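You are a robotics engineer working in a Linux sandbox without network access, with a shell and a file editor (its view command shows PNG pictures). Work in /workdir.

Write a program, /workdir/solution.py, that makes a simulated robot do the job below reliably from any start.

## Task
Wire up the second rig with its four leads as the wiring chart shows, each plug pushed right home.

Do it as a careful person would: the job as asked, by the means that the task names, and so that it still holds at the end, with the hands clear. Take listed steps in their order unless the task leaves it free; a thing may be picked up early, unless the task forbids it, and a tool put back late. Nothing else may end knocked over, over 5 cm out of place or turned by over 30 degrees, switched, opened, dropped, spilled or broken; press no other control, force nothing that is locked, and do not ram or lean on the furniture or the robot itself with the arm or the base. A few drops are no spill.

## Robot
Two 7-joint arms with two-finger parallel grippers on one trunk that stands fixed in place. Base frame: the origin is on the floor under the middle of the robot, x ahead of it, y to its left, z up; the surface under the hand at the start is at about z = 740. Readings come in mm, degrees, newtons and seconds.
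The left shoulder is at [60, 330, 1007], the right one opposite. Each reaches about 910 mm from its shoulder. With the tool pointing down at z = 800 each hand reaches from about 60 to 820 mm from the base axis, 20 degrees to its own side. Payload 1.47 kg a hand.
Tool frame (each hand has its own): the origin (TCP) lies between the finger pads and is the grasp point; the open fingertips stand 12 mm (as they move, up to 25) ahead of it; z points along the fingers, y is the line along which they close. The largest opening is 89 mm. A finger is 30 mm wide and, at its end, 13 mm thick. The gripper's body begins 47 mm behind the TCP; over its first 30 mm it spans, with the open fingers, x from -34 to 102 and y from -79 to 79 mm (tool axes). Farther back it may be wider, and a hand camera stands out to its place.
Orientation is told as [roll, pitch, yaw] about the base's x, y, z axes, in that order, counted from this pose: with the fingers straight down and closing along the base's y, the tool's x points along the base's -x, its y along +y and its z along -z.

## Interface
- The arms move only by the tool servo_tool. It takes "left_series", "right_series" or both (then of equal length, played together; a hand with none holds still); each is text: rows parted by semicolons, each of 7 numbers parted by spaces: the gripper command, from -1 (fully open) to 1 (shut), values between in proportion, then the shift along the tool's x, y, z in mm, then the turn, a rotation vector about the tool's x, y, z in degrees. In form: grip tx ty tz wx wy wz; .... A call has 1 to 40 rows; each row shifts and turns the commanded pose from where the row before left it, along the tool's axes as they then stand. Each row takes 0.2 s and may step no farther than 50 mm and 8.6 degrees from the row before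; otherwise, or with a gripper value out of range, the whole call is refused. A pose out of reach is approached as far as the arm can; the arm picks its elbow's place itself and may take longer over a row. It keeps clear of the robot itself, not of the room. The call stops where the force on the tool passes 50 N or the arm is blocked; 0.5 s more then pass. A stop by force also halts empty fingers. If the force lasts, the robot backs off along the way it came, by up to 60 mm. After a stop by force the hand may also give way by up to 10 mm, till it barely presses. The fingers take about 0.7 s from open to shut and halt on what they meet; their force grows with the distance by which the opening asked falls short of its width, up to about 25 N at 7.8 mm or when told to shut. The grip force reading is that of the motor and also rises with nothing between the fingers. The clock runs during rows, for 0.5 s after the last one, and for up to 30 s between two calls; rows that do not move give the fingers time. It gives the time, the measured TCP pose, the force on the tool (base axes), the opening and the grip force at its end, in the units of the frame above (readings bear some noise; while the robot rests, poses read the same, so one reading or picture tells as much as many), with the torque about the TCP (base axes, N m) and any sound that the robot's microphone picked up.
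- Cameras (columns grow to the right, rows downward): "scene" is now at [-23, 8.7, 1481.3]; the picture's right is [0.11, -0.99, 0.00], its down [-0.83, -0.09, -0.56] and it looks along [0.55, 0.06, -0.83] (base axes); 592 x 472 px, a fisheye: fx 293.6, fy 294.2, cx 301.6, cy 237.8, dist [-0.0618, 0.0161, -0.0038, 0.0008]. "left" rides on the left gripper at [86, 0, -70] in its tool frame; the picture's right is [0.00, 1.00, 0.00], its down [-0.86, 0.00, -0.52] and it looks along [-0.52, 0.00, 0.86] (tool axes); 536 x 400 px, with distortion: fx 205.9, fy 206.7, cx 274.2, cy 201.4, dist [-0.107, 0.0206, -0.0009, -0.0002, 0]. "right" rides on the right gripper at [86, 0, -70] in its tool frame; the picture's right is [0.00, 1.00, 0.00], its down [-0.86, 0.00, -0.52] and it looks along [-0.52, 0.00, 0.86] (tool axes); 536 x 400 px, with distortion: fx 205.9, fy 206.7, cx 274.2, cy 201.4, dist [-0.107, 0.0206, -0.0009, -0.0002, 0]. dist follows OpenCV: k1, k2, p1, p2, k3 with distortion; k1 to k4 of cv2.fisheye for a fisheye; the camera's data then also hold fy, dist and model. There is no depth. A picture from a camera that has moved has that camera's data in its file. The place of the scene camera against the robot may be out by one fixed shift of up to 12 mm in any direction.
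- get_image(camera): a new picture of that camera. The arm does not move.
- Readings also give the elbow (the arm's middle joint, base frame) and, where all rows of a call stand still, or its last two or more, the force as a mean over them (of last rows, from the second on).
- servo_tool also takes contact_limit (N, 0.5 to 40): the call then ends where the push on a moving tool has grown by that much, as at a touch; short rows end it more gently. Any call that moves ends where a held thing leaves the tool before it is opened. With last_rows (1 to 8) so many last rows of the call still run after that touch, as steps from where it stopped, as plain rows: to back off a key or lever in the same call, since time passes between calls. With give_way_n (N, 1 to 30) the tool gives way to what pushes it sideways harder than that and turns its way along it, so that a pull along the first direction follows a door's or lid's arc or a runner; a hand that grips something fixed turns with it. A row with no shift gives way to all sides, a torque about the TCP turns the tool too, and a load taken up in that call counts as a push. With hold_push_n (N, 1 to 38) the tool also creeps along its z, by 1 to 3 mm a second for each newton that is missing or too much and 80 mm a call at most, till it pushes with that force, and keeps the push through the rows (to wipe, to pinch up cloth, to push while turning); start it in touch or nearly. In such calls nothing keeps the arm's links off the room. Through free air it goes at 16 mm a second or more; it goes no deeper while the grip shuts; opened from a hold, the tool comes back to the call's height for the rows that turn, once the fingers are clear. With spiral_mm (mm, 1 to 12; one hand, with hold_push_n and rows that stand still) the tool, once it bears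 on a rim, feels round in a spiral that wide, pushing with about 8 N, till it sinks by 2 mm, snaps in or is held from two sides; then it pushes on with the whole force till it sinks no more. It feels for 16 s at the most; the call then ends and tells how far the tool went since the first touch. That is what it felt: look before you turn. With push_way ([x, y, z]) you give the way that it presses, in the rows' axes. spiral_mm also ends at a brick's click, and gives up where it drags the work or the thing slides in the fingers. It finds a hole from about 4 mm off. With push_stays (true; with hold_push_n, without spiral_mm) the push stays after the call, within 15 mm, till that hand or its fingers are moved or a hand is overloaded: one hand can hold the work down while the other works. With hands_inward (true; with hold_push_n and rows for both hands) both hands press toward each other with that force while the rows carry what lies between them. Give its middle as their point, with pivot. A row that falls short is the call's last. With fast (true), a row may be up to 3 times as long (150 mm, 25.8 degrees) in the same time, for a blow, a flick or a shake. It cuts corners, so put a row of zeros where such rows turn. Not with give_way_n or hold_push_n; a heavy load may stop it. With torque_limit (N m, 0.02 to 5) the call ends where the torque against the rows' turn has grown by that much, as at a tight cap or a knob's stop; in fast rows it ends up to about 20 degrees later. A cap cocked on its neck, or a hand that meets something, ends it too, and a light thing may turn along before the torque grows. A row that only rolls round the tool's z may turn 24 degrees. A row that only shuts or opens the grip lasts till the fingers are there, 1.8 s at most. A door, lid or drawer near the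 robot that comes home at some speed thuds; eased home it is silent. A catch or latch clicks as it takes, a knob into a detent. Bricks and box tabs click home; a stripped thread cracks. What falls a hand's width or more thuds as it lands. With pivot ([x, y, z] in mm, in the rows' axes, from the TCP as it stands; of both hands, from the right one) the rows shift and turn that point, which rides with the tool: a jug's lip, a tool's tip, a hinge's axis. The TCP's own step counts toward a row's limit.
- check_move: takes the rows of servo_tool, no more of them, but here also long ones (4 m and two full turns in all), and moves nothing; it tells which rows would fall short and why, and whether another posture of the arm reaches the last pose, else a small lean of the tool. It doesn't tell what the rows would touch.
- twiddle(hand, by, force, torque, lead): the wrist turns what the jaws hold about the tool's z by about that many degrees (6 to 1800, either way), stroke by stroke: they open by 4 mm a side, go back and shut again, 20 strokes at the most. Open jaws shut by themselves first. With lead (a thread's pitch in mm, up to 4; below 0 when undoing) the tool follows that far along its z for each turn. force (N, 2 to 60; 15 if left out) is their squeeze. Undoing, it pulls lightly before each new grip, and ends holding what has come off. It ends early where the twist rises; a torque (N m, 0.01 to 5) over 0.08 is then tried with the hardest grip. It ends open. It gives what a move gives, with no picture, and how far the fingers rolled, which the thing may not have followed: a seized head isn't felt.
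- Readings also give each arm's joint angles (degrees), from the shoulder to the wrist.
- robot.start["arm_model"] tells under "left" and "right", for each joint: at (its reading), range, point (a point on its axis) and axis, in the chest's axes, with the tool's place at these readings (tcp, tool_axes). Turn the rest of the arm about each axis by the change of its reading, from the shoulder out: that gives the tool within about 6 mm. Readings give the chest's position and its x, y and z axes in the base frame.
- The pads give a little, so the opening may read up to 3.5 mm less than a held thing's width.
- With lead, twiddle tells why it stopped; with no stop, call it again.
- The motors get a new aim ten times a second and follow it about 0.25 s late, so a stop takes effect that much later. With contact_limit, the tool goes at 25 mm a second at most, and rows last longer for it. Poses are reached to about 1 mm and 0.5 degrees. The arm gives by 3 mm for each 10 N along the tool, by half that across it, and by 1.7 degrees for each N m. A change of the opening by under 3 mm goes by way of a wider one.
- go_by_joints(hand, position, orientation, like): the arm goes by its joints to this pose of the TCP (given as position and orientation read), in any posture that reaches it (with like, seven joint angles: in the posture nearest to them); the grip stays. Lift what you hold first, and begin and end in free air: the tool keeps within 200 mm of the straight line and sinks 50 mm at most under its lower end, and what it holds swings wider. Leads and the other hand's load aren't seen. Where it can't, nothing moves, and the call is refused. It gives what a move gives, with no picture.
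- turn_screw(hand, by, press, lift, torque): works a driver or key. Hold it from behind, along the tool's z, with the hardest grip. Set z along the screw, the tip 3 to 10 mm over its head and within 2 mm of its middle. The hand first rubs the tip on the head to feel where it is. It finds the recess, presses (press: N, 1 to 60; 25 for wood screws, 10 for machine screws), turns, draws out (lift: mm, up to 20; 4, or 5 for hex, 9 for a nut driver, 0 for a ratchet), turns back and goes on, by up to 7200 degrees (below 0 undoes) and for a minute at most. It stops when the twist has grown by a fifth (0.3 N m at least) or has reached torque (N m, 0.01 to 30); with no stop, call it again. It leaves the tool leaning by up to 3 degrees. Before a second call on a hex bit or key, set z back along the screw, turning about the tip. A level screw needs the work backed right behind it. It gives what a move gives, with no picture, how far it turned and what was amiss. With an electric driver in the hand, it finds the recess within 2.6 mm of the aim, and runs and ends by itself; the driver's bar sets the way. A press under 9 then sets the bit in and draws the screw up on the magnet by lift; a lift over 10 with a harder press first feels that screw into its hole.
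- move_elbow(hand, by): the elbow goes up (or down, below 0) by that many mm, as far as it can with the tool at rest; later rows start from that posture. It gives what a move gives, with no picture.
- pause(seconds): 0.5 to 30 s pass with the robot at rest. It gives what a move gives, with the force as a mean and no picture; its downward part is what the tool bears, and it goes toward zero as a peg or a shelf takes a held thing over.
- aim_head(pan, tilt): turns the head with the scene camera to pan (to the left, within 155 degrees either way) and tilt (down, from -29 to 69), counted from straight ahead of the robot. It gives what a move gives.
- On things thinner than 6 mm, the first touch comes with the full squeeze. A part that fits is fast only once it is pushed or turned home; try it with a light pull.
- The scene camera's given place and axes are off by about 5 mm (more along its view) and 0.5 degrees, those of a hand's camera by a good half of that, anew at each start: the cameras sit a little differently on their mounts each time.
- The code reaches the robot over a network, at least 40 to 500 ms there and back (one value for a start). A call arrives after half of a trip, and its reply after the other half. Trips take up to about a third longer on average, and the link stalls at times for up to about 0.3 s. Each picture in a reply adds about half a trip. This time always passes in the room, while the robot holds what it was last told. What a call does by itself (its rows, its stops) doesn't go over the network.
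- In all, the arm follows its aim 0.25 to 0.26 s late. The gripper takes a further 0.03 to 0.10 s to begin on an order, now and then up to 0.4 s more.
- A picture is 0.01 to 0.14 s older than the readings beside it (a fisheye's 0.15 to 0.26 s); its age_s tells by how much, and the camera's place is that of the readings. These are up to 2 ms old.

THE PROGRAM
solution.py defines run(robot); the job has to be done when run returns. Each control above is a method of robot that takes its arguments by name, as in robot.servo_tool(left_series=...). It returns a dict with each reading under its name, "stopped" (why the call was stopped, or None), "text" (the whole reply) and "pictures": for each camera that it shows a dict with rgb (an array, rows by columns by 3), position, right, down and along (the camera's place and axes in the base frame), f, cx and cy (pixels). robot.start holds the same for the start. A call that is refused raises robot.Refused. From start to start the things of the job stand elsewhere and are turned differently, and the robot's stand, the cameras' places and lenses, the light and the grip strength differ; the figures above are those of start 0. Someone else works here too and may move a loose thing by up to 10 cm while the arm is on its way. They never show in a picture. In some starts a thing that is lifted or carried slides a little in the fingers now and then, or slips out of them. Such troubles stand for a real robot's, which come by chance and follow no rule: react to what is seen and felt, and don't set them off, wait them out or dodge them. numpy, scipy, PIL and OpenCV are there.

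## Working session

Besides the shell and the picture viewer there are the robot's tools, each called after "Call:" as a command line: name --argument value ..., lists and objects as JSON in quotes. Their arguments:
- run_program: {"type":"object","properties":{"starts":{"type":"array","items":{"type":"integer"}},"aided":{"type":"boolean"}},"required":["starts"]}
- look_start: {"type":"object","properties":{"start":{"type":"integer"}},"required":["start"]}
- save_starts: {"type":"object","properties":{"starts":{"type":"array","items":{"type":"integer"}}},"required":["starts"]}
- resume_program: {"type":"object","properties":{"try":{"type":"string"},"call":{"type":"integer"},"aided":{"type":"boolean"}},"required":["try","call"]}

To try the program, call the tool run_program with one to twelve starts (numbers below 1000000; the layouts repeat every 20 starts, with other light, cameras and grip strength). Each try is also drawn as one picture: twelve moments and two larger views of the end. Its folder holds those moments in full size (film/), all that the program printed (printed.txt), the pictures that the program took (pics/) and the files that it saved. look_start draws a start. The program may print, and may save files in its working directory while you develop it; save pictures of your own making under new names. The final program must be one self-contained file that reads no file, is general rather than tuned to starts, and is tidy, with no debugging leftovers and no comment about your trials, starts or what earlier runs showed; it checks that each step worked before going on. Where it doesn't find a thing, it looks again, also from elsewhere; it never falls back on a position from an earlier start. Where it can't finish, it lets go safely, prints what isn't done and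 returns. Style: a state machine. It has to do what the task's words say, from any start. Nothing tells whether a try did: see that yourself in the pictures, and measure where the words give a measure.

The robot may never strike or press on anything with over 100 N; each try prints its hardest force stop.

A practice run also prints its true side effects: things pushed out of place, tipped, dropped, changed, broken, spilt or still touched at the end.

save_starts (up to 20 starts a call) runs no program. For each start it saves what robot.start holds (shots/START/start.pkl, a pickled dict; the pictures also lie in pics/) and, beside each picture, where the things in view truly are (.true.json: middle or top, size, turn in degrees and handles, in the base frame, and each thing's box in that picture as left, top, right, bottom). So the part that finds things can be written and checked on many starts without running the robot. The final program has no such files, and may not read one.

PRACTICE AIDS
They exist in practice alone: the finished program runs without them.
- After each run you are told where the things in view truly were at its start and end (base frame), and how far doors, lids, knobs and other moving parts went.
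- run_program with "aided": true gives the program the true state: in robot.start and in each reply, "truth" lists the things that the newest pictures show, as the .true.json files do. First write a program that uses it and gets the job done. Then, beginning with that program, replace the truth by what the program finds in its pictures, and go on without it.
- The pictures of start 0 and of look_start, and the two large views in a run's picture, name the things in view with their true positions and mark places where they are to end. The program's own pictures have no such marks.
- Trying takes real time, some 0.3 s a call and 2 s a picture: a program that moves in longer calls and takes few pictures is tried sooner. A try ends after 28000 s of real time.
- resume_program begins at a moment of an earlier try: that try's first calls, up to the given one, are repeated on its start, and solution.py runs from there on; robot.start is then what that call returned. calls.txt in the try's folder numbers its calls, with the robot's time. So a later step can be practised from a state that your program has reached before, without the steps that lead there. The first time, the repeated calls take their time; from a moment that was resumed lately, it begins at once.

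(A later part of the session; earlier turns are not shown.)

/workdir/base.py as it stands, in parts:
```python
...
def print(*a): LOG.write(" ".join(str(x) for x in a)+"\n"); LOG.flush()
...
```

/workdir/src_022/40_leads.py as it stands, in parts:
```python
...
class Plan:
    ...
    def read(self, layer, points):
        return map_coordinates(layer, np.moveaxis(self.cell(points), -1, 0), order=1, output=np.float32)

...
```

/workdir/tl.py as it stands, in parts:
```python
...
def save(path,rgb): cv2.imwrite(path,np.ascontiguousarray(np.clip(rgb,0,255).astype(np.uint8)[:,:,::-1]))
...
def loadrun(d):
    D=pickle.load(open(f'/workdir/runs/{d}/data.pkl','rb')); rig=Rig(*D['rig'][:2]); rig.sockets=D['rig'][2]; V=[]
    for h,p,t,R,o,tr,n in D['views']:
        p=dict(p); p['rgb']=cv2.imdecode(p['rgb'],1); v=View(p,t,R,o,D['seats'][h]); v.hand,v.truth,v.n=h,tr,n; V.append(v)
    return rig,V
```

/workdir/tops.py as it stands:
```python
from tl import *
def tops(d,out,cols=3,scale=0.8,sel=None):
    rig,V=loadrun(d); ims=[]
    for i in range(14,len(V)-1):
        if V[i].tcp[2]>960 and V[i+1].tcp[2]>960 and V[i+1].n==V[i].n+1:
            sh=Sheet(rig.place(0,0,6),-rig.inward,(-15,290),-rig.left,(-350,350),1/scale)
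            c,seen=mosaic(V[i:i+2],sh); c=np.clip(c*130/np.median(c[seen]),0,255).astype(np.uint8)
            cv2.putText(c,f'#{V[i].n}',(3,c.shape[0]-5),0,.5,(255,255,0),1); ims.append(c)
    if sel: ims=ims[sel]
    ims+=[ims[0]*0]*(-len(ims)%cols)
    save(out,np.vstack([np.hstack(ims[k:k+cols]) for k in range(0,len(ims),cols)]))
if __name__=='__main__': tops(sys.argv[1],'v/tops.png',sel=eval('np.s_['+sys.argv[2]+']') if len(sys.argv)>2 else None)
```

```bash
cd /workdir && grep -nE "^[A-Z]|SETBACK|  try|  loose|not occ" runs/023_start101/log.txt | cut -c1-200 | awk 'NR>20' | grep -vE ":(CHOOSE|GRIP|CARRY|INSERT|PRESS)$" | head -120; python3 tops.py runs/023_start101 ":12"
```

```text
79:  try right keypad OUT yellow[453 -132]-23°s0.94 grip[453 -132] w12 c0.00 tool-23 cost1.20 yellow[408 -177]-23°s1.00
88:SHIFT
94:INSPECT
100:  loose supply OUT:red[428 175]-6°s0.85 driver POWER:red[422 116]-6°s0.89 driver DATA:blue[532 303]2°s0.84 computer ARM:blue[535 242]2°s0.82 computer KEYS:yellow[508 -92]-24°s0.90 keypad OUT:yello
102:  try right camera OUT white[490 -2]-33°s0.98 grip[483 3] w17 c0.00 tool-33 cost0.54 
103:PEER
107:  loose supply OUT:red[428 175]-6°s0.85 driver POWER:red[422 116]-6°s0.89 driver DATA:blue[532 303]2°s0.84 computer ARM:blue[535 242]2°s0.82 computer KEYS:yellow[507 -92]-25°s0.91 keypad OUT:yello
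108:  try right camera OUT white[490 -2]-34°s0.99 grip[483 2] w17 c0.00 tool-34 cost0.54 
121:  SETBACK the white plug slid in the fingers
122:RECOVER
128:WITHDRAW
130:INSPECT
136:  loose supply OUT:red[429 175]5°s0.84 driver POWER:red[408 -17]-39°s0.86 driver DATA:blue[533 303]3°s0.80 computer ARM:blue[534 243]2°s0.86 computer KEYS:yellow[507 -92]-24°s0.89 keypad OUT:yello
138:  try left computer ARM blue[534 243]2°s0.86 grip[526 242] w17 c0.00 tool2 cost0.55 
139:PEER
143:  loose supply OUT:red[429 175]5°s0.84 driver POWER:red[408 -17]-39°s0.86 driver DATA:blue[531 303]3°s0.93 computer ARM:blue[533 242]2°s0.91 computer KEYS:yellow[507 -92]-24°s0.89 keypad OUT:yello
144:  try left computer ARM blue[533 242]2°s0.91 grip[525 242] w17 c0.00 tool2 cost0.55 
170:INSPECT
176:  loose supply OUT:red[430 174]8°s0.88 driver POWER:red[408 -18]-39°s0.87 driver DATA:blue[534 301]20°s0.85 computer KEYS:yellow[508 -92]-24°s0.91 keypad OUT:yellow[411 -177]-36°s0.94 computer CAM
178:  try left driver DATA blue[534 301]20°s0.85 grip[526 298] w17 c0.00 tool20 cost0.53 
179:PEER
183:  loose supply OUT:red[430 174]8°s0.88 driver POWER:red[408 -18]-39°s0.87 driver DATA:blue[532 300]20°s0.91 computer KEYS:yellow[508 -92]-24°s0.91 keypad OUT:yellow[411 -177]-36°s0.94 computer CAM
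184:  try left driver DATA blue[532 300]20°s0.91 grip[524 297] w17 c0.00 tool20 cost0.53 
210:INSPECT
216:  loose supply OUT:red[430 175]7°s0.86 driver POWER:red[408 -18]-39°s0.85 computer KEYS:yellow[507 -92]-24°s0.90 keypad OUT:yellow[411 -178]-36°s0.93 computer CAM:white[524 39]23°s0.98 camera OUT:
218:  try right computer CAM white[524 39]23°s0.98 grip[517 36] w17 c0.00 tool23 cost0.86 
219:PEER
223:  loose supply OUT:red[429 177]10°s0.92 driver POWER:red[408 -18]-39°s0.85 computer KEYS:yellow[507 -92]-25°s0.94 keypad OUT:yellow[411 -178]-36°s0.93 computer CAM:white[524 39]23°s0.98 camera OUT
224:  try right computer CAM white[524 39]23°s0.98 grip[516 36] w17 c0.00 tool23 cost0.86 
251:INSPECT
257:  loose supply OUT:red[430 175]8°s0.87 driver POWER:red[409 -18]-39°s0.83 computer KEYS:yellow[508 -92]-24°s0.90 keypad OUT:yellow[411 -177]-36°s0.93 camera OUT:white[497 -176]-33°s0.99
259:  try right camera OUT white[497 -176]-33°s0.99 grip[490 -172] w17 c0.00 tool-33 cost1.03 
260:PEER
264:  loose supply OUT:red[430 175]8°s0.87 driver POWER:red[409 -18]-39°s0.83 computer KEYS:yellow[507 -91]-24°s0.96 keypad OUT:yellow[410 -176]-36°s0.97 camera OUT:white[497 -176]-33°s0.98
265:  try right camera OUT white[497 -176]-33°s0.98 grip[490 -172] w17 c0.00 tool-33 cost1.03 
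291:INSPECT
297:  loose supply OUT:red[430 175]7°s0.86 driver POWER:red[408 -18]-39°s0.86 computer KEYS:yellow[507 -92]-24°s0.90 keypad OUT:yellow[411 -177]-36°s0.94
299:  try right keypad OUT yellow[411 -177]-36°s0.94 grip[405 -173] w12 c0.00 tool-36 cost1.06 
300:PEER
304:  loose supply OUT:red[430 175]7°s0.86 driver POWER:red[407 -17]-38°s0.78 computer KEYS:yellow[508 -92]-23°s0.88 keypad OUT:yellow[411 -177]-36°s0.94
305:  try right keypad OUT yellow[411 -177]-36°s0.94 grip[405 -172] w12 c0.00 tool-36 cost1.06 
331:INSPECT
337:  loose supply OUT:red[430 175]8°s0.86 driver POWER:red[408 -18]-39°s0.89 computer KEYS:yellow[512 -91]-35°s0.72
341:  try left driver POWER red[408 -18]-39°s0.89 grip[402 -13] w12 c0.00 tool-39 cost3.52 
342:PEER
346:  loose supply OUT:red[430 175]8°s0.86 driver POWER:red[409 -20]-39°s0.92 computer KEYS:yellow[511 -89]-32°s0.69
347:  try left driver POWER red[409 -20]-39°s0.92 grip[403 -15] w12 c0.03 tool-39 cost3.55 
373:INSPECT
380:  loose supply OUT:red[457 178]-90°s0.86 computer KEYS:yellow[511 -90]-35°s0.70
382:  try left supply OUT red[457 178]-90°s0.86 grip[457 178] w12 c0.00 tool90 cost21.42 red[427 88]0°s1.00
383:PEER
387:  loose supply OUT:red[456 181]-90°s0.84 computer KEYS:yellow[511 -90]-35°s0.70
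388:  try left supply OUT red[456 181]-90°s0.84 grip[456 181] w12 c0.00 tool90 cost21.41 red[426 91]0°s1.00
397:SHIFT
403:INSPECT
409:  loose supply OUT:red[429 91]-36°s0.89 computer KEYS:yellow[512 -91]-35°s0.69
411:  try left supply OUT red[429 91]-36°s0.89 grip[423 95] w12 c0.00 tool-36 cost1.01 
412:PEER
416:  loose supply OUT:red[429 91]-36°s0.92 computer KEYS:yellow[512 -91]-35°s0.69
417:  try left supply OUT red[429 91]-36°s0.92 grip[423 95] w12 c0.00 tool-36 cost1.01 
443:INSPECT
449:  loose computer KEYS:yellow[512 -90]-35°s0.70
451:  try right computer KEYS yellow[512 -90]-35°s0.70 grip[475 -66] w3.5 c0.60 tool-30 cost24.33 yellow[415 2]-49°s1.00
452:PEER
456:  loose computer KEYS:yellow[505 -85]153°s0.60
457:  try right computer KEYS yellow[505 -85]153°s0.60 grip[486 -75] w12 c4.78 tool-27 cost28.28 yellow[504 35]0°s1.00
466:SHIFT
472:INSPECT
478:  loose computer KEYS:yellow[500 37]-170°s0.95
482:  try left computer KEYS yellow[500 37]-170°s0.95 grip[486 35] w12 c0.38 tool10 cost26.09 yellow[485 67]0°s1.00
483:PEER
487:  loose computer KEYS:yellow[500 36]-171°s0.93
488:  try left computer KEYS yellow[500 36]-171°s0.93 grip[479 33] w12 c0.47 tool9 cost26.17 yellow[485 66]0°s1.00
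489:PEER
493:  loose computer KEYS:yellow[500 36]-171°s0.93
494:  try left computer KEYS yellow[500 36]-171°s0.93 grip[479 33] w12 c0.46 tool9 cost26.16 yellow[485 66]0°s1.00
495:PEER
499:  loose computer KEYS:yellow[500 36]-171°s0.94
500:  try left computer KEYS yellow[500 36]-171°s0.94 grip[479 33] w12 c0.47 tool9 cost26.18 yellow[485 66]0°s1.00
509:SHIFT
515:INSPECT
521:  loose computer KEYS:yellow[483 51]-43°s0.86
523:  try left computer KEYS yellow[483 51]-43°s0.86 grip[475 58] w12 c0.19 tool-43 cost2.29 
524:PEER
528:  loose computer KEYS:yellow[483 51]-44°s0.88
529:  try left computer KEYS yellow[483 51]-44°s0.88 grip[477 57] w12 c0.11 tool-44 cost2.20 
555:INSPECT
556:EXAMINE
587:  loose computer KEYS:yellow[519 29]-74°s0.73
589:  try left computer KEYS yellow[519 29]-74°s0.73 grip[515 42] w12 c4.34 tool106 cost35.37 yellow[414 29]0°s1.00
590:PEER
594:  loose computer KEYS:yellow[514 29]-64°s0.81
595:  try left computer KEYS yellow[514 29]-64°s0.81 grip[509 39] w12 c0.14 tool-64 cost2.73 
596:PEER
600:  loose computer KEYS:yellow[516 25]-65°s0.89
601:  try left computer KEYS yellow[516 25]-65°s0.89 grip[510 39] w12 c0.28 tool-65 cost2.87 
627:INSPECT
628:EXAMINE
659:  loose computer KEYS:yellow[525 26]-67°s0.77
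661:  try left computer KEYS yellow[525 26]-67°s0.77 grip[517 45] w12 c6.26 tool-67 cost39.85 yellow[405 11]0°s1.00
662:PEER
666:  loose computer KEYS:yellow[522 23]-55°s0.84
667:  try left computer KEYS yellow[522 23]-55°s0.84 grip[514 34] w12 c2.90 tool-55 cost36.55 yellow[507 53]0°s1.00
676:SHIFT
682:INSPECT
688:  loose computer KEYS:yellow[504 41]-13°s0.84
690:  try left computer KEYS yellow[504 41]-13°s0.84 grip[483 46] w12 c2.87 tool-13 cost38.66 yellow[504 71]0°s1.00
691:PEER
695:  loose computer KEYS:yellow[503 39]-8°s0.92
696:  try left computer KEYS yellow[503 39]-8°s0.92 grip[482 42] w12 c3.15 tool-8 cost38.89 yellow[503 69]0°s1.00
705:SHIFT
711:INSPECT
717:  loose computer KEYS:yellow[501 52]-15°s0.84
719:  try left computer KEYS yellow[501 52]-15°s0.84 grip[481 58] w12 c2.02 tool-15 cost40.29 yellow[501 82]0°s1.00
720:PEER
724:  loose computer KEYS:yellow[500 50]-9°s0.91
725:  try left computer KEYS yellow[500 50]-9°s0.91 grip[479 53] w12 c2.17 tool-9 cost40.38 yellow[500 80]0°s1.00
734:SHIFT
740:INSPECT
746:  loose computer KEYS:yellow[497 60]2°s0.84Traceback (most recent call last):
  File "/workdir/tops.py", line 12, in <module>
    if __name__=='__main__': tops(sys.argv[1],'v/tops.png',sel=eval('np.s_['+sys.argv[2]+']') if len(sys.argv)>2 else None)
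                             ~~~~^^^^^^^^^^^^^^^^^^^^^^^^^^^^^^^^^^^^^^^^^^^^^^^^^^^^^^^^^^^^^^^^^^^^^^^^^^^^^^^^^^^^^^^^^^
  File "/workdir/tops.py", line 3, in tops
    rig,V=loadrun(d); ims=[]
          ~~~~~~~^^^
  File "/workdir/tl.py", line 20, in loadrun
    D=pickle.load(open(f'/workdir/runs/{d}/data.pkl','rb')); rig=Rig(*D['rig'][:2]); rig.sockets=D['rig'][2]; V=[]
                  ~~~~^^^^^^^^^^^^^^^^^^^^^^^^^^^^^^^^^^^^
FileNotFoundError: [Errno 2] No such file or directory: '/workdir/runs/runs/023_start101/data.pkl'
```

View /workdir/v/tops.png

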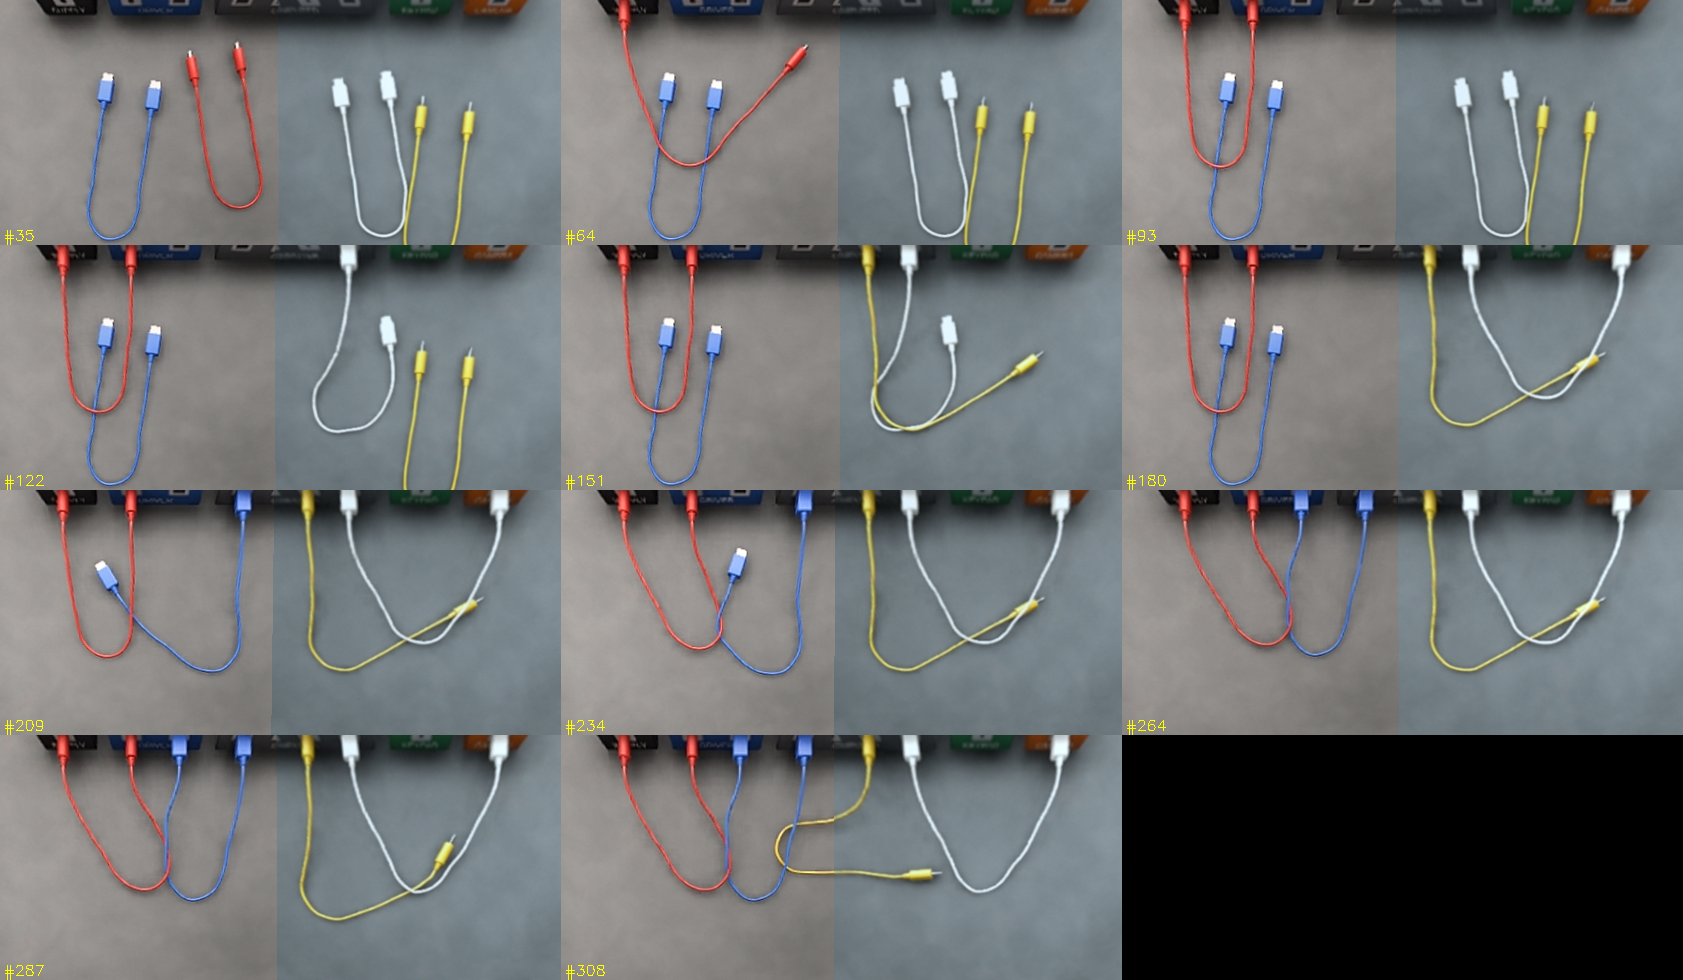

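```bash
cd /workdir && python3 tops.py 023_start101 ":18"; sed -n 500,560p runs/023_start101/log.txt | sed 's/q\[[^]]*\]//; s/left_mean.*//; s/left joints allow.*//; s/right joints allow.*//' | cut -c1-260
```

```text
  try left computer KEYS yellow[500 36]-171°s0.94 grip[479 33] w12 c0.47 tool9 cost26.18 yellow[485 66]0°s1.00
GRIP
    #366 t765 l [480.9 31.9 812.4] [0.1 0.0 8.6] F[0.3 0.3 -1.1] w23.3   
    #367 t766 l [480.0 32.7 806.7] [0.0 0.0 8.6] F[-0.3 0.1 0.0] w23.3   
    #368 t768 l [479.2 33.6 800.0] [0.1 0.0 9.1] F[0.3 -0.1 0.2] w23.3   
    #369 t771 l [478.6 34.3 769.2] [0.0 0.0 9.1] F[0.2 -0.6 -0.7] w23.3  {'contact_limit': 4} 
    #370 t772 l [478.8 34.1 768.1] [0.1 0.0 9.1] F[0.2 -0.4 0.7] w23.3   
    #371 t773 l [480.2 32.5 766.9] [0.1 0.0 8.6] F[0.2 0.6 -0.6] w23.3   
    #372 t774 l [480.1 32.5 766.9] [0.0 0.0 8.6] F[0.5 0.3 0.5] w11.9   
SHIFT
    #373 t784 l [506.3 66.4 806.9] [0.3 0.1 179.8] F[0.2 0.3 0.1] w11.9  {'contact_limit': 5} 
    #374 t787 l [505.4 65.4 768.9] [0.3 0.1 179.7] F[-0.7 0.4 0.1] w11.9  {'contact_limit': 3} 
    #375 t788 l [505.5 65.4 769.0] [0.3 0.1 179.7] F[-0.3 0.0 0.1] w23.5   
    #376 t790 l [503.1 65.8 799.1] [0.3 0.1 179.7] F[0.5 -0.1 -0.5] w23.5   
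    #377 t798 l [505.1 65.0 961.1] [0.3 0.1 179.7] F[0.7 -0.9 0.2] w23.5  {'contact_limit': 2.5} 
INSPECT
    #378 t806 l [446.9 221.7 973.2] [0.3 -0.1 0.2] F[0.0 0.1 0.1] w88.4   
    #379 t809 r [447.9 -69.1 968.9] [-0.1 -0.1 0.1] F[0.4 0.5 -0.3] w88.8   
    #380 pic 71 left r[559 340 766]0/90 r[559 261 766]0/90 b[558 205 766]0/90 b[558 131 766]0/90 y[482 52 748]-45/77 y[561 -97 766]0/90 w[558 -13 766]-1/89 w[558 -188 766]0/90
    #381 pic 72 right r[559 340 766]0/90 r[559 261 766]0/90 b[558 205 766]0/90 b[558 131 766]0/90 y[482 52 748]-45/77 y[561 -97 766]0/90 w[558 -13 766]-1/89 w[558 -188 766]0/90
CHOOSE
  loose computer KEYS:yellow[483 51]-43°s0.86
    #382 t814 r [378.9 -321.8 968.3] [-0.1 -0.1 0.1] F[0.4 -0.2 -0.8] w88.8   
  try left computer KEYS yellow[483 51]-43°s0.86 grip[475 58] w12 c0.19 tool-43 cost2.29 
PEER
    #384 t817 l [499.7 34.5 846.3] [-0.3 0.0 -43.1] F[0.1 -0.6 0.3] w88.4   
    #385 pic 73 left r[559 340 766]0/90 r[559 261 766]0/90 b[558 205 766]0/90 b[558 131 766]0/90 y[482 52 748]-45/77 y[561 -97 766]0/90 w[558 -13 766]-1/89 w[558 -188 766]0/90
CHOOSE
  loose computer KEYS:yellow[483 51]-44°s0.88
  try left computer KEYS yellow[483 51]-44°s0.88 grip[477 57] w12 c0.11 tool-44 cost2.20 
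GRIP
    #387 t820 l [477.4 57.1 812.5] [0.1 0.0 -44.7] F[-0.2 -0.1 0.0] w23.1   
    #388 t822 l [477.7 56.7 807.1] [0.1 0.0 -44.1] F[-0.6 -0.2 -0.6] w23.1   
    #389 t823 l [476.8 56.4 800.6] [0.1 0.0 -44.1] F[-0.6 0.9 0.2] w23.1   
    #390 t826 l [477.0 56.7 769.9] [0.1 0.0 -44.1] F[1.0 0.5 0.2] w23.1  {'contact_limit': 4} 
    #391 t827 l [477.0 56.5 768.9] [0.1 0.0 -44.1] F[0.5 0.0 0.9] w23.1   
    #392 t828 l [476.8 56.4 768.0] [0.1 -0.1 -44.6] F[0.8 -0.7 2.1] w23.1   
    #393 t829 l [475.9 55.7 767.8] [-0.4 -0.1 -44.7] F[-1.0 -0.8 3.3] w11.9   
CARRY
    #394 pic 74 left r[559 340 766]0/90 r[559 261 766]0/90 b[558 205 766]0/90 b[558 131 766]0/90 y[480 51 748]-48/78 y[561 -97 766]0/90 w[558 -13 766]-1/89 w[558 -188 766]0/90
    #395 t834 l [497.6 35.1 810.5] [-0.1 0.2 -0.4] F[-0.1 0.6 -0.2] w11.9  {'contact_limit': 5} 
    #396 pic 75 left r[559 340 766]0/90 r[559 261 766]0/90 b[558 205 766]0/90 b[558 131 766]0/90 y[504 35 791]-5/78 y[561 -97 766]0/90 w[558 -13 766]-1/89 w[558 -188 766]0/90
INSERT
    #397 t836 l [520.5 33.3 785.8] [-0.1 0.2 0.1] F[0.6 -0.3 -1.0] w11.9   
    #398 t837 l [524.6 35.0 786.9] [-0.1 0.2 0.1] F[-0.6 0.4 -0.5] w11.9   
    #399 t838 l [527.3 33.9 787.1] [0.0 -0.3 0.0] F[0.3 0.1 -0.7] w11.9   
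    #400 t840 l [531.8 36.1 788.0] [0.0 -0.3 0.1] F[-0.2 0.8 -0.1] w11.9   
    #401 t841 l [534.2 35.1 788.0] [-0.1 0.2 0.0] F[-0.2 0.4 -0.3] w11.9   
    #402 t843 l [542.2 34.3 787.9] [0.0 0.7 -0.1] F[-8.1 1.4 2.3] w11.9  {'hold_push_n': 9.0, 'push_way': [-1.0, 0.0, -0.002]} 
  gap 9.2 off [-9.2 -0.8 -0.0]
PRESS
    #403 t845 l [542.5 33.8 787.7] [0.2 1.3 -0.3] F[-16.4 4.0 1.7] w11.9  {'hold_push_n': 18, 'push_way': [-1.0, 0.0, -0.002]} 
    #404 t847 l [543.1 33.8 787.6] [0.2 1.3 -0.3] F[0.4 0.0 0.0] w23.7   
    #405 t849 l [540.9 34.7 820.4] [-0.2 0.3 -0.3] F[0.9 0.5 -0.5] w23.7   
    #406 t855 l [543.8 33.2 960.5] [-0.1 0.3 -0.3] F[0.1 -0.6 1.0] w23.7  {'contact_limit': 2.5} 
INSPECT
EXAMINE
    #407 t860 l [600.0 393.1 846.0] [-0.1 -0.2 0.0] F[-0.1 -0.6 0.5] w88.3   
    #408 pic 76 left r[559 340 766]0/90 r[559 261 766]0/90 b[558 205 766]0/90 b[558 131 766]0/90 y[516 26 750]-61/70 y[561 -97 766]0/90 w[558 -13 766]0/90 w[558 -188 766]0/90
    #409 t862 l [597.6 302.7 846.7] [0.1 -0.1 0.2] F[-0.1 0.1 0.2] w88.3   
    #410 pic 77 left r[559 340 766]0/90 r[559 261 766]0/90 b[558 205 766]0/90 b[558 131 766]0/90 y[516 26 750]-61/70 y[561 -97 766]0/90 w[558 -13 766]0/90 w[558 -188 766]0/90
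```

View /workdir/v/tops.png

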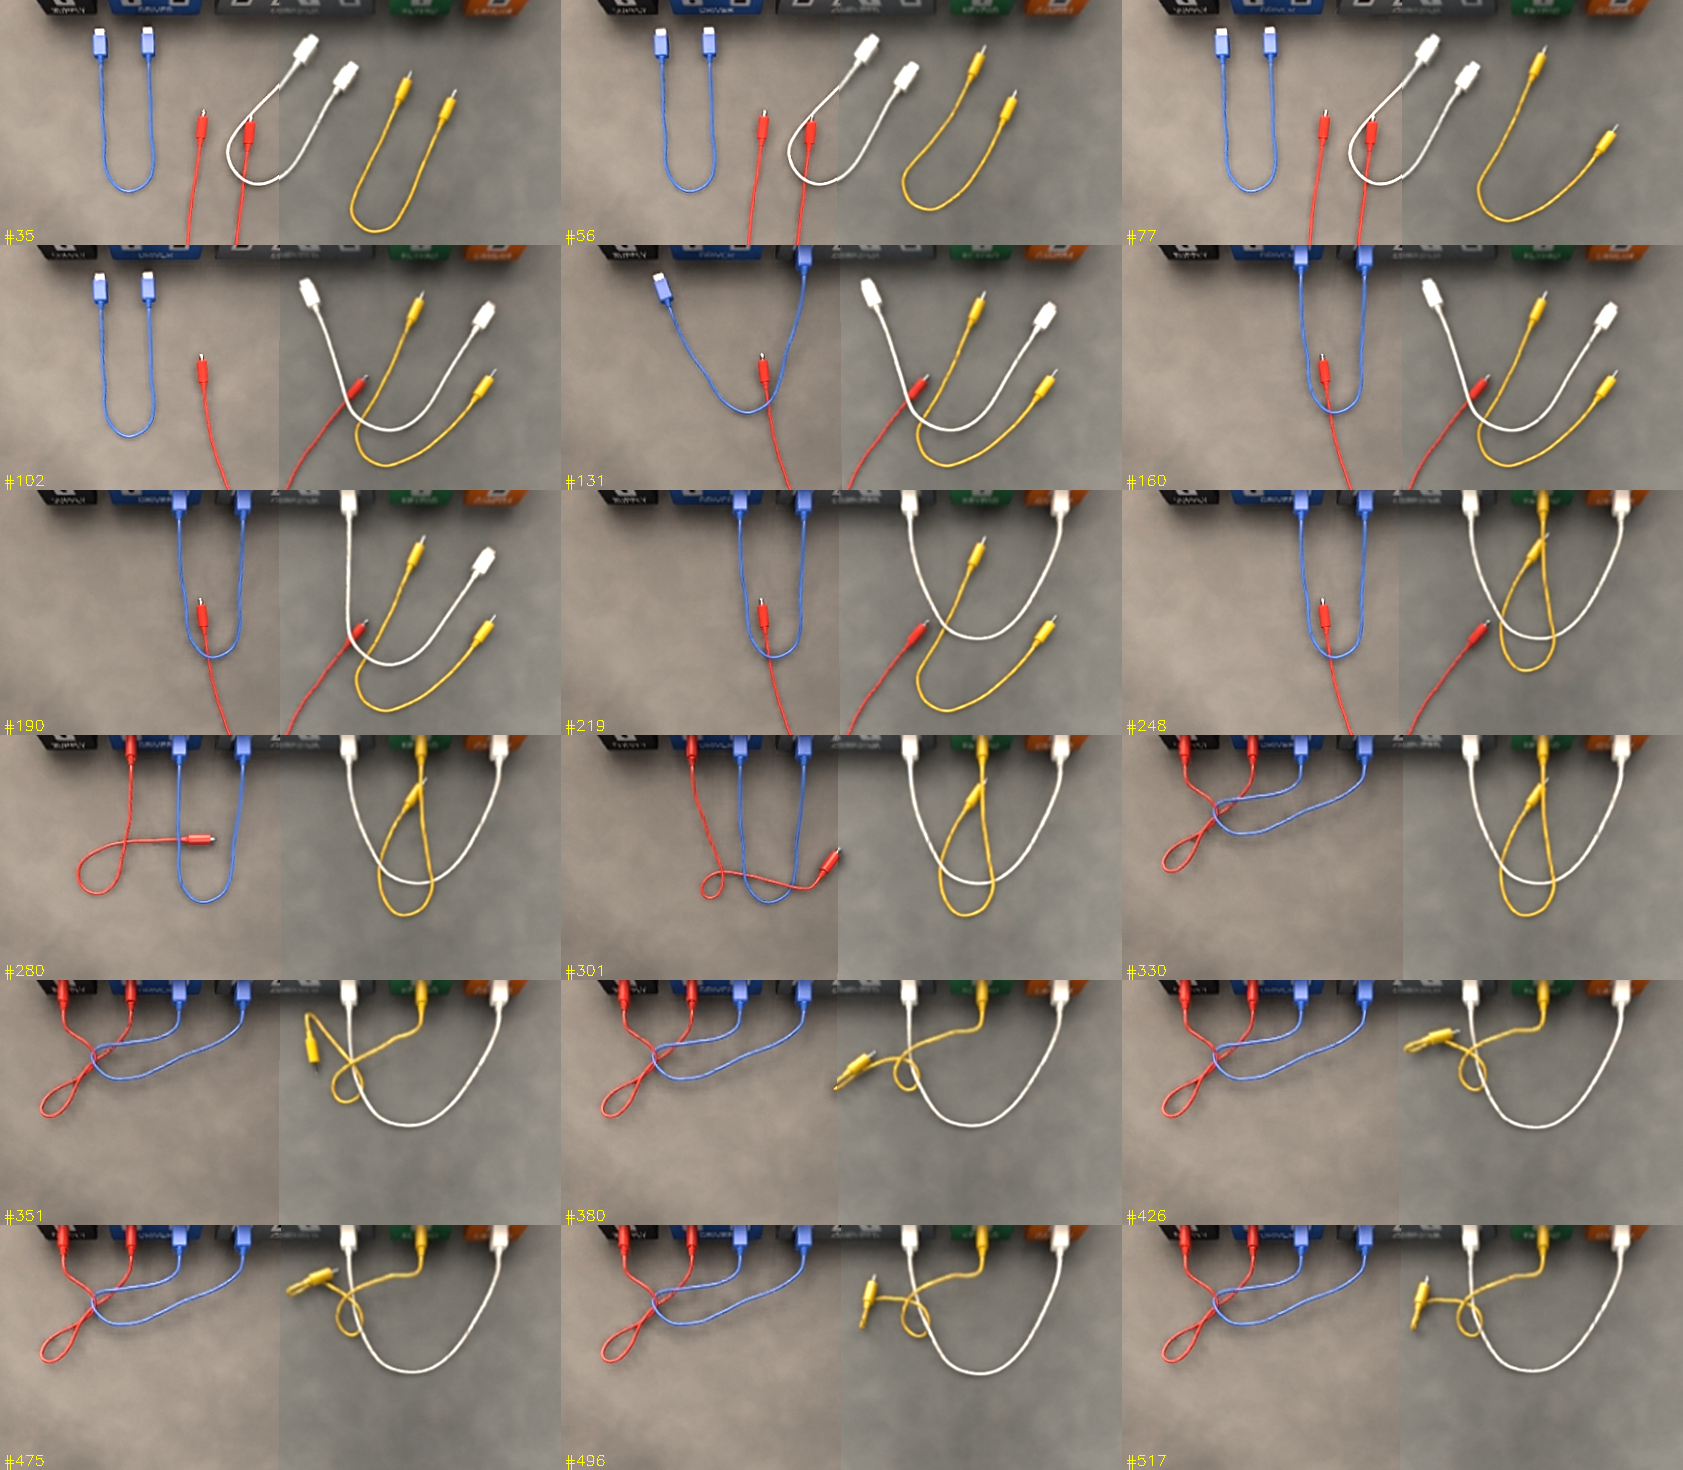

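```bash
cd /workdir && cat tl.py; cat > t30.py <<'E'
from tl import *
import glob,re,sys
rows=[]
for d in sorted(glob.glob('runs/02[1-9]*')):
    d=d[5:]; log=open(f'runs/{d}/log.txt').read()
    if 'slid in' not in log: continue
    rig,V=loadrun(d)
    L=log.splitlines()
    for i,l in enumerate(L):
        if 'slid in' in l:
            k=int(re.search(r'pic (\d+)',L[i-1]).group(1)); col=l.split()[2]
            out=[]; ims=[]
            for v in V[k-1:k+1]:
                T=min([t for t in v.truth if t['name']==col+' plug'],key=lambda t:np.linalg.norm(np.array(t['centre'])-v.tcp))
                out.append((np.round((np.array(T['centre'])-v.tcp)@v.tool,1).tolist(),T['tilt']))
                ims.append(cv2.resize(v.rgb[150:290,220:330].astype(np.uint8),None,fx=1.5,fy=1.5))
            print(d,col,out); rows.append(np.hstack(ims))
rows+=[rows[0]*0]*(-len(rows)%5)
save('v/a.png',np.vstack([np.hstack(rows[i:i+5]) for i in range(0,len(rows),5)]))
E
python3 t30.py
```

```text
import glob,json,cv2,numpy as np,pickle,sys,time
src=''.join(open(f).read() for f in sorted(glob.glob('/workdir/src/[1-8]*.py')))
exec(compile(src,'main','exec'),globals())
def save(path,rgb): cv2.imwrite(path,np.ascontiguousarray(np.clip(rgb,0,255).astype(np.uint8)[:,:,::-1]))
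def loadview(path,opening=89,seat=np.zeros(6)):
    p=json.load(open(path.replace('.png','.json')));p['rgb']=cv2.imread(path)[:,:,::-1].copy()
    r,d,a=(np.array(p[k]) for k in('right','down','along'))
    x=-0.8563*d-0.5164*a; z=-0.5164*d+0.8563*a
    tool=np.array([x,r,z]).T
    return View(p,np.array(p['position'])-tool@[86,0,-70],tool,opening,seat)
def inkimg(p):
    im=np.zeros(p.seen.shape+(3,),np.float32)+40*p.seen[...,None]
    for c,rgb in dict(red=(255,0,0),blue=(40,90,255),yellow=(255,220,0),white=(255,255,255)).items(): im+=p.inks[c][...,None]*np.array(rgb)*.85
    return np.clip(im,0,255)
def drawplug(im,sheet,pl,col=(0,255,0)):
    L,W=pl.shape.length/2,pl.shape.width/2
    pts=sheet.cell(pl.point(np.array([L,-L,-L,L,L+8,L]),np.array([W,W,-W,-W,0,W])))[:,::-1]
    cv2.polylines(im,[np.round(pts*16).astype(np.int32)],False,col,1,cv2.LINE_AA,4)
def loadrun(d):
    D=pickle.load(open(f'/workdir/runs/{d}/data.pkl','rb')); rig=Rig(*D['rig'][:2]); rig.sockets=D['rig'][2]; V=[]
    for h,p,t,R,o,tr,n in D['views']:
        p=dict(p); p['rgb']=cv2.imdecode(p['rgb'],1); v=View(p,t,R,o,D['seats'][h]); v.hand,v.truth,v.n=h,tr,n; V.append(v)
    return rig,V
021_start57 white [([-10.4, -0.3, 22.8], 90), ([-10.1, 0.3, 22.9], 90)]
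021_start58 blue [([-7.0, -0.0, 23.5], 90), ([-7.5, 0.2, 24.4], 100)]
022_start63 white [([-9.6, -0.5, 23.3], 90), ([-9.6, 0.0, 22.6], 89)]
022_start79 white [([-9.4, -0.5, 23.7], 90), ([-8.8, 0.3, 23.4], 90)]
023_start101 white [([-8.7, 0.8, 23.0], 90), ([-9.1, 0.3, 23.1], 90)]
023_start106 blue [([-6.4, -0.1, 22.4], 90), ([-6.9, -0.5, 21.8], 90)]
023_start110 white [([-7.1, 0.7, 23.4], 90), ([-7.5, 0.2, 23.3], 90)]
023_start111 blue [([-8.2, -0.4, 22.4], 90), ([-8.5, 0.7, 23.0], 99)]
023_start111 yellow [([-9.9, 0.0, 21.9], 90), ([-10.8, 0.3, 20.7], 90)]
```

View /workdir/v/a.png

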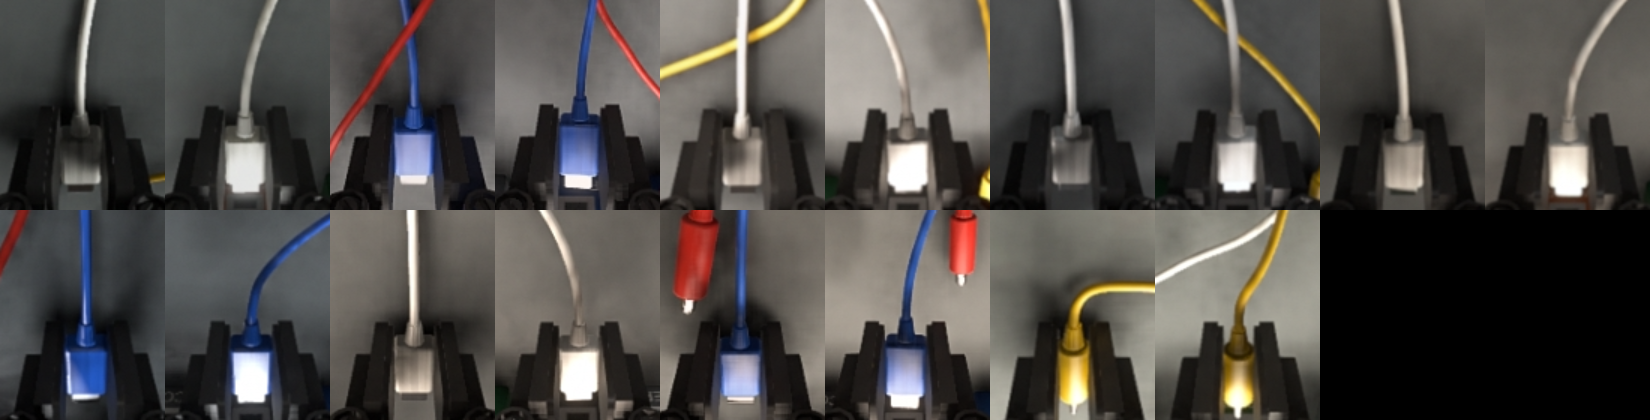

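```bash
cd /workdir && cat > t31.py <<'E'
from tl import *
import glob,re,sys
out=[]
for d in sorted(glob.glob('runs/01[5-9]*')+glob.glob('runs/02[1-9]*')):
    d=d[5:]
    try: L=open(f'runs/{d}/log.txt').read().splitlines(); rig,V=loadrun(d)
    except Exception as e: continue
    for i,l in enumerate(L):
        if l=='CARRY':
            j=i+1; pics=[]
            while j<len(L) and not L[j][0].isupper():
                m=re.search(r'pic (\d+)',L[j]); 
                if m: pics.append(int(m.group(1)))
                j+=1
            if len(pics)<2 or not V[pics[0]].truth: continue
            col=[x for x in L[:i] if x.startswith('  try')][-1].split('[')[0].split()[-1]
            res=[]
            for k in pics[:2]:
                v=V[k]; T=min([t for t in v.truth if t['name']==col+' plug'],key=lambda t:np.linalg.norm(np.array(t['centre'])-v.tcp))
                res.append(np.r_[(np.array(T['centre'])-v.tcp)@v.tool,T['tilt']])
            k=j
            while k<len(L) and L[k] not in('INSPECT','WITHDRAW'): k+=1
            seg='\n'.join(L[i:k])
            out.append(dict(d=d,col=col,a=res[0],b=res[1],v=[V[p] for p in pics[:2]],spiral='spiral_mm' in seg,snap='snap' in seg,setback=re.findall('SETBACK (.*)',seg)))
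pickle.dump([{**o,'v':[(v.picture,v.tcp,v.tool,v.opening,v.eye,v.axes) for v in o['v']]} for o in out],open('v/carries.pkl','wb'))
print(len(out))
for o in out:
    ch=o['b']-o['a']
    if np.abs(ch[:3]).max()>1.6 or abs(o['b'][3]-90)>=3: print(o['d'],o['col'],np.round(o['a'],1),np.round(ch,1),'spiral'*o['spiral'],'snap'*o['snap'],o['setback'])
print('plain', sum(not o['spiral'] for o in out),'spiral',sum(o['spiral'] for o in out))
for o in out:
    if o['spiral']: print(o['d'],o['col'],np.round(o['a'],1),np.round(o['b'],1),'snap'*o['snap'],o['setback'])
E
python3 t31.py
```

```text
382
016_start13 white [-6.9  0.1 23.5 90. ] [-0.   0.   0.6  3. ]  snap []
016_start13 red [-5.9 -0.2 21.7 91. ] [-2.9  0.7  1.6  1. ] spiral snap []
017_start44 blue [-5.  -0.  23.5 90. ] [-0.7 -0.3 -0.4  3. ]  snap []
017_start46 white [-7.2  0.3 23.6 90. ] [ 0.1 -0.5  0.3  4. ]  snap []
017_start47 white [-4.8  0.5 20.9 77. ] [ 0.4 -0.3 -0.2  0. ]  snap []
021_start49 white [-7.6  0.2 22.1 86. ] [ 0.5 -0.4  0.6  0. ]  snap []
021_start58 blue [-7.  -0.  23.5 90. ] [-0.5  0.2  0.9 10. ]   ['the blue plug slid in the fingers']
021_start58 yellow [-10.3  -0.1  20.7  90. ] [-1.7 -0.5 -0.2  0. ]  snap []
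022_start63 blue [-7.7 -0.6 22.6 90. ] [ 0.6  0.7 -0.   3. ]  snap []
022_start78 white [-8.9  0.  21.6 90. ] [0.3 0.5 0.5 3. ] spiral snap []
023_start101 yellow [-6.2 -0.3 19.8 78. ] [-0.3  0.3 -0.3  0. ]   []
023_start101 yellow [-15.   -0.4  17.5  71. ] [0.  0.7 0.  0. ]   []
023_start102 blue [-6.9 -0.4 22.6 90. ] [ 0.2 -0.1  0.7  3. ]  snap []
023_start108 blue [-6.1 -0.1 22.3 82. ] [-0.7 -0.1  0.4  0. ]  snap []
023_start111 white [-7.   0.1 22.5 90. ] [ 0.9 -0.5  1.2  3. ]  snap []
023_start111 blue [-8.2 -0.4 22.4 90. ] [-0.3  1.1  0.6  9. ]   ['the blue plug slid in the fingers']
023_start111 yellow [-7.5 -0.2 20.6 87. ] [-0.3  0.2  0.6  0. ]  snap []
plain 365 spiral 17
016_start13 red [-5.9 -0.2 21.7 91. ] [-8.8  0.5 23.3 92. ] snap []
021_start40 blue [-7.3 -0.2 23.6 90. ] [-7.6 -0.2 23.4 90. ] snap []
021_start41 white [-7.4  0.4 23.4 90. ] [-8.  -0.1 23.2 90. ] snap []
021_start57 white [-9.7 -0.4 22.8 91. ] [-9.9  0.2 22.5 91. ] snap []
021_start58 blue [-5.3 -0.1 22.7 88. ] [-5.3  0.3 23.6 88. ] snap []
022_start63 white [-6.7 -0.6 22.7 90. ] [-6.4 -0.4 22.5 90. ] snap []
022_start73 white [-8.3 -0.3 23.2 90. ] [-8.2  0.3 23.4 90. ] snap []
022_start74 white [-8.2 -0.3 23.1 90. ] [-8.9  0.2 22.7 90. ] snap ['the left hand fell short of its pose']
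022_start76 white [-7.7 -0.3 24.3 90. ] [-8.   0.4 24.8 90. ] snap []
022_start78 white [-8.9  0.  21.6 90. ] [-8.6  0.5 22.1 93. ] snap []
022_start79 white [-9.5 -0.2 22.8 91. ] [-9.5  0.2 22.6 91. ] snap []
022_start79 white [-10.2  -0.6  22.5  88. ] [-10.1  -0.4  22.2  89. ] snap []
023_start100 white [-8.2 -0.1 24.3 90. ] [-8.2  0.5 24.4 89. ] snap []
023_start101 white [-7.3 -0.3 23.1 90. ] [-7.8 -0.2 23.6 90. ] snap []
023_start102 white [-9.  -0.5 22.1 90. ] [-8.9 -0.1 21.4 90. ] snap []
023_start105 white [-7.3  0.7 22.3 90. ] [-7.3  0.4 21.9 90. ] snap []
023_start108 white [-8.1 -0.  24.1 90. ] [-8.   0.2 23.9 90. ] snap []
```

```bash
cd /workdir && cat > t32.py <<'E'
import glob,re,collections,numpy as np
R=collections.defaultdict(list)
for f in sorted(glob.glob('runs/02[1-9]*/log.txt')):
    L=open(f).read().splitlines()
    for i,l in enumerate(L):
        if l=='INSERT':
            col=[x for x in L[:i] if x.startswith('  try')][-1].split('[')[0].split()[-1]
            k=i+1
            while k<len(L) and L[k] not in('INSPECT','WITHDRAW'): k+=1
            seg=L[i:k]; first=[x for x in seg if "'hold_push_n': 9.0" in x]
            if not first: continue
            g=[float(x.split()[1]) for x in seg if x.startswith('  gap')]
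            key='snap at 9N' if 'snap' in first[0] else 'spiral' if any('spiral_mm' in x for x in seg) else 'press snap' if any('snap' in x for x in seg) else 'no snap'
            R[col,key].append(g[0] if g else np.nan)
for k in sorted(R): print(k,len(R[k]),np.sort(R[k]).tolist() if len(R[k])<12 else np.percentile(R[k],[0,10,50,90,100]).round(1), np.sort(R[k])[-6:])
E
python3 t32.py; grep -n -A22 "try left driver DATA" runs/023_start106/log.txt | grep -E "try|pic|snap|SETB" | cut -c1-250 | tail -22
```

```text
('blue', 'press snap') 54 [2.9 3.3 3.9 4.6 5.1] [4.6 4.6 4.7 4.7 4.9 5.1]
('blue', 'spiral') 2 [7.1, 7.9] [7.1 7.9]
('red', 'press snap') 56 [2.5 3.  3.6 4.1 5.7] [4.1 4.2 4.2 4.6 4.7 5.7]
('white', 'press snap') 44 [3.3 3.8 4.5 5.1 5.4] [5.1 5.1 5.2 5.3 5.3 5.4]
('white', 'spiral') 14 [5.5 5.5 6.2 7.  8.4] [6.4 6.5 6.6 6.9 7.1 8.4]
('yellow', 'no snap') 2 [9.2, 10.0] [ 9.2 10. ]
('yellow', 'press snap') 55 [2.5 3.  3.7 4.6 5.4] [4.6 4.6 4.7 4.8 4.9 5.4]
322:  try left driver DATA blue[484 260]26°s0.90 grip[444 241] w3.5 c1.91 tool26 cost23.06 blue[388 264]-15°s1.00
325-    #241 pic 51 left r[559 240 766]0/90 r[559 161 766]0/90 b[482 259 745]25/90 b[522 176 746]35/84 y[561 -65 766]0/90 y[561 -197 766]0/90 w[559 -113 766]0/90 w[559 -288 766]0/90
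328:  try left driver DATA blue[483 260]24°s0.94 grip[502 269] w17 c0.74 tool24 cost21.94 blue[513 110]-0°s1.00
346-    #257 pic 52 left r[559 240 766]0/90 r[559 161 766]0/90 b[514 113 745]-20/90 b[522 176 746]37/86 y[561 -65 766]0/90 y[561 -197 766]0/90 w[559 -113 766]0/90 w[559 -288 766]0/90
347-    #258 pic 53 right r[559 240 766]0/90 r[559 161 766]0/90 b[514 113 745]-20/90 b[522 176 746]37/86 y[561 -65 766]0/90 y[561 -197 766]0/90 w[559 -113 766]0/90 w[559 -288 766]0/90
397:  try left driver DATA blue[540 164]3°s0.60 grip[533 164] w17 c24.65 tool3 cost48.13 blue[510 104]-0°s1.00
400-    #295 pic 61 left r[559 240 766]0/90 r[559 161 766]0/90 b[558 31 766]0/89 b[527 164 749]117/91 y[561 -65 766]0/90 y[561 -197 766]0/90 w[559 -113 766]0/90 w[559 -288 766]0/90
403:  try left driver DATA blue[532 164]21°s0.51 grip[458 147] w3.5 c1.90 tool3 cost25.46 blue[485 111]74°s1.00
414-  SETBACK a move was stopped: stopped in row 7 (left hand): the force on the tool changed by as much as was asked; the commanded pose now lies on the row's line, as far along as the tool got
431:  try left driver DATA blue[534 129]-9°s0.90 grip[450 129] w3.5 c3.82 tool8 cost30.39 blue[477 92]41°s1.00
434-    #318 pic 64 left r[559 240 766]0/90 r[558 160 766]4/91 b[558 31 766]0/90 b[533 129 745]171/90 y[561 -65 766]0/90 y[561 -197 766]0/90 w[559 -113 766]0/90 w[559 -288 766]0/90
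437:  try left driver DATA blue[535 129]-9°s0.93 grip[535 129] w17 c3.10 tool-9 cost29.08 blue[505 99]-0°s1.00
455-    #334 pic 65 left r[559 240 766]0/90 r[558 161 765]0/93 b[558 31 766]0/90 b[506 100 745]153/90 y[561 -65 766]0/90 y[561 -197 766]0/90 w[559 -113 766]0/90 w[559 -288 766]0/90
456-    #335 pic 66 right r[559 240 766]0/90 r[558 161 765]0/93 b[558 31 766]0/90 b[506 100 745]153/90 y[561 -65 766]0/90 y[561 -197 766]0/90 w[559 -113 766]0/90 w[559 -288 766]0/90
460:  try left driver DATA blue[509 99]-26°s0.89 grip[502 103] w17 c0.00 tool-26 cost2.06 
463-    #339 pic 67 left r[559 240 766]0/90 r[558 161 765]0/93 b[558 31 766]0/90 b[506 100 745]153/90 y[561 -65 766]0/90 y[561 -197 766]0/90 w[559 -113 766]0/90 w[559 -288 766]0/90
466:  try left driver DATA blue[508 100]-27°s0.93 grip[501 103] w17 c0.00 tool-27 cost2.06 
476-    #348 pic 68 left r[559 240 766]0/90 r[558 161 765]0/93 b[558 31 766]0/90 b[506 100 745]153/90 y[561 -65 766]0/90 y[561 -197 766]0/90 w[559 -113 766]0/90 w[559 -288 766]0/90
478-    #350 pic 69 left r[559 240 766]0/90 r[558 161 765]0/93 b[558 31 766]0/90 b[502 106 786]180/90 y[561 -65 766]0/90 y[561 -197 766]0/90 w[559 -113 766]0/90 w[559 -288 766]0/90
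488-    #357 t674 l [553.3 104.9 789.3] [0.3 0.8 -0.2] F[-17.1 6.5 7.6] w16.6 q[-28 51 63 106 -53 60 -123] {'hold_push_n': 18, 'push_way': [-1.0, -0.001, -0.0]} left_mean force: [-14.99, 5.04, 6.35] | right_mean force: [-0.04, -0.06, 0.2] | left join
```

```bash
cd /workdir && python3 tops.py 023_start106 ":15"; grep -nE "SETBACK|  try|^SHIFT|^CARRY|^REGRIP" runs/023_start106/log.txt | cut -c1-150 | grep -B1 -E "SETBACK|SHIFT|CARRY|REGRIP" | grep -v "^--" | grep -v "CARRY"
```

```text
50:  try left supply OUT red[491 112]17°s0.91 grip[483 110] w12 c0.00 tool17 cost0.52 
92:  try right keypad OUT yellow[416 -160]10°s0.93 grip[408 -161] w12 c0.00 tool10 cost0.53 
132:  try right camera OUT white[478 -89]-9°s0.98 grip[470 -88] w17 c0.00 tool-9 cost0.51 
172:  try left driver POWER red[512 61]-34°s0.92 grip[505 65] w12 c0.00 tool-34 cost0.54 
212:  try right computer CAM white[489 -35]32°s0.98 grip[482 -39] w17 c0.00 tool32 cost0.56 
252:  try right computer KEYS yellow[427 -103]60°s0.88 grip[423 -110] w12 c0.00 tool60 cost0.58 
292:  try left computer ARM blue[509 205]24°s0.94 grip[501 202] w17 c0.03 tool24 cost0.62 
305:  SETBACK the blue plug slid in the fingers
328:  try left driver DATA blue[483 260]24°s0.94 grip[502 269] w17 c0.74 tool24 cost21.94 blue[513 110]-0°s1.00
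337:SHIFT
357:  try left computer ARM blue[516 113]-20°s0.92 grip[509 116] w17 c0.00 tool-20 cost1.09 
403:  try left driver DATA blue[532 164]21°s0.51 grip[458 147] w3.5 c1.90 tool3 cost25.46 blue[485 111]74°s1.00
412:SHIFT
414:  SETBACK a move was stopped: stopped in row 7 (left hand): the force on the tool changed by as much as was asked; the commanded pose now lies on 
437:  try left driver DATA blue[535 129]-9°s0.93 grip[535 129] w17 c3.10 tool-9 cost29.08 blue[505 99]-0°s1.00
446:SHIFT
466:  try left driver DATA blue[508 100]-27°s0.93 grip[501 103] w17 c0.00 tool-27 cost2.06 
519:REGRIP
```

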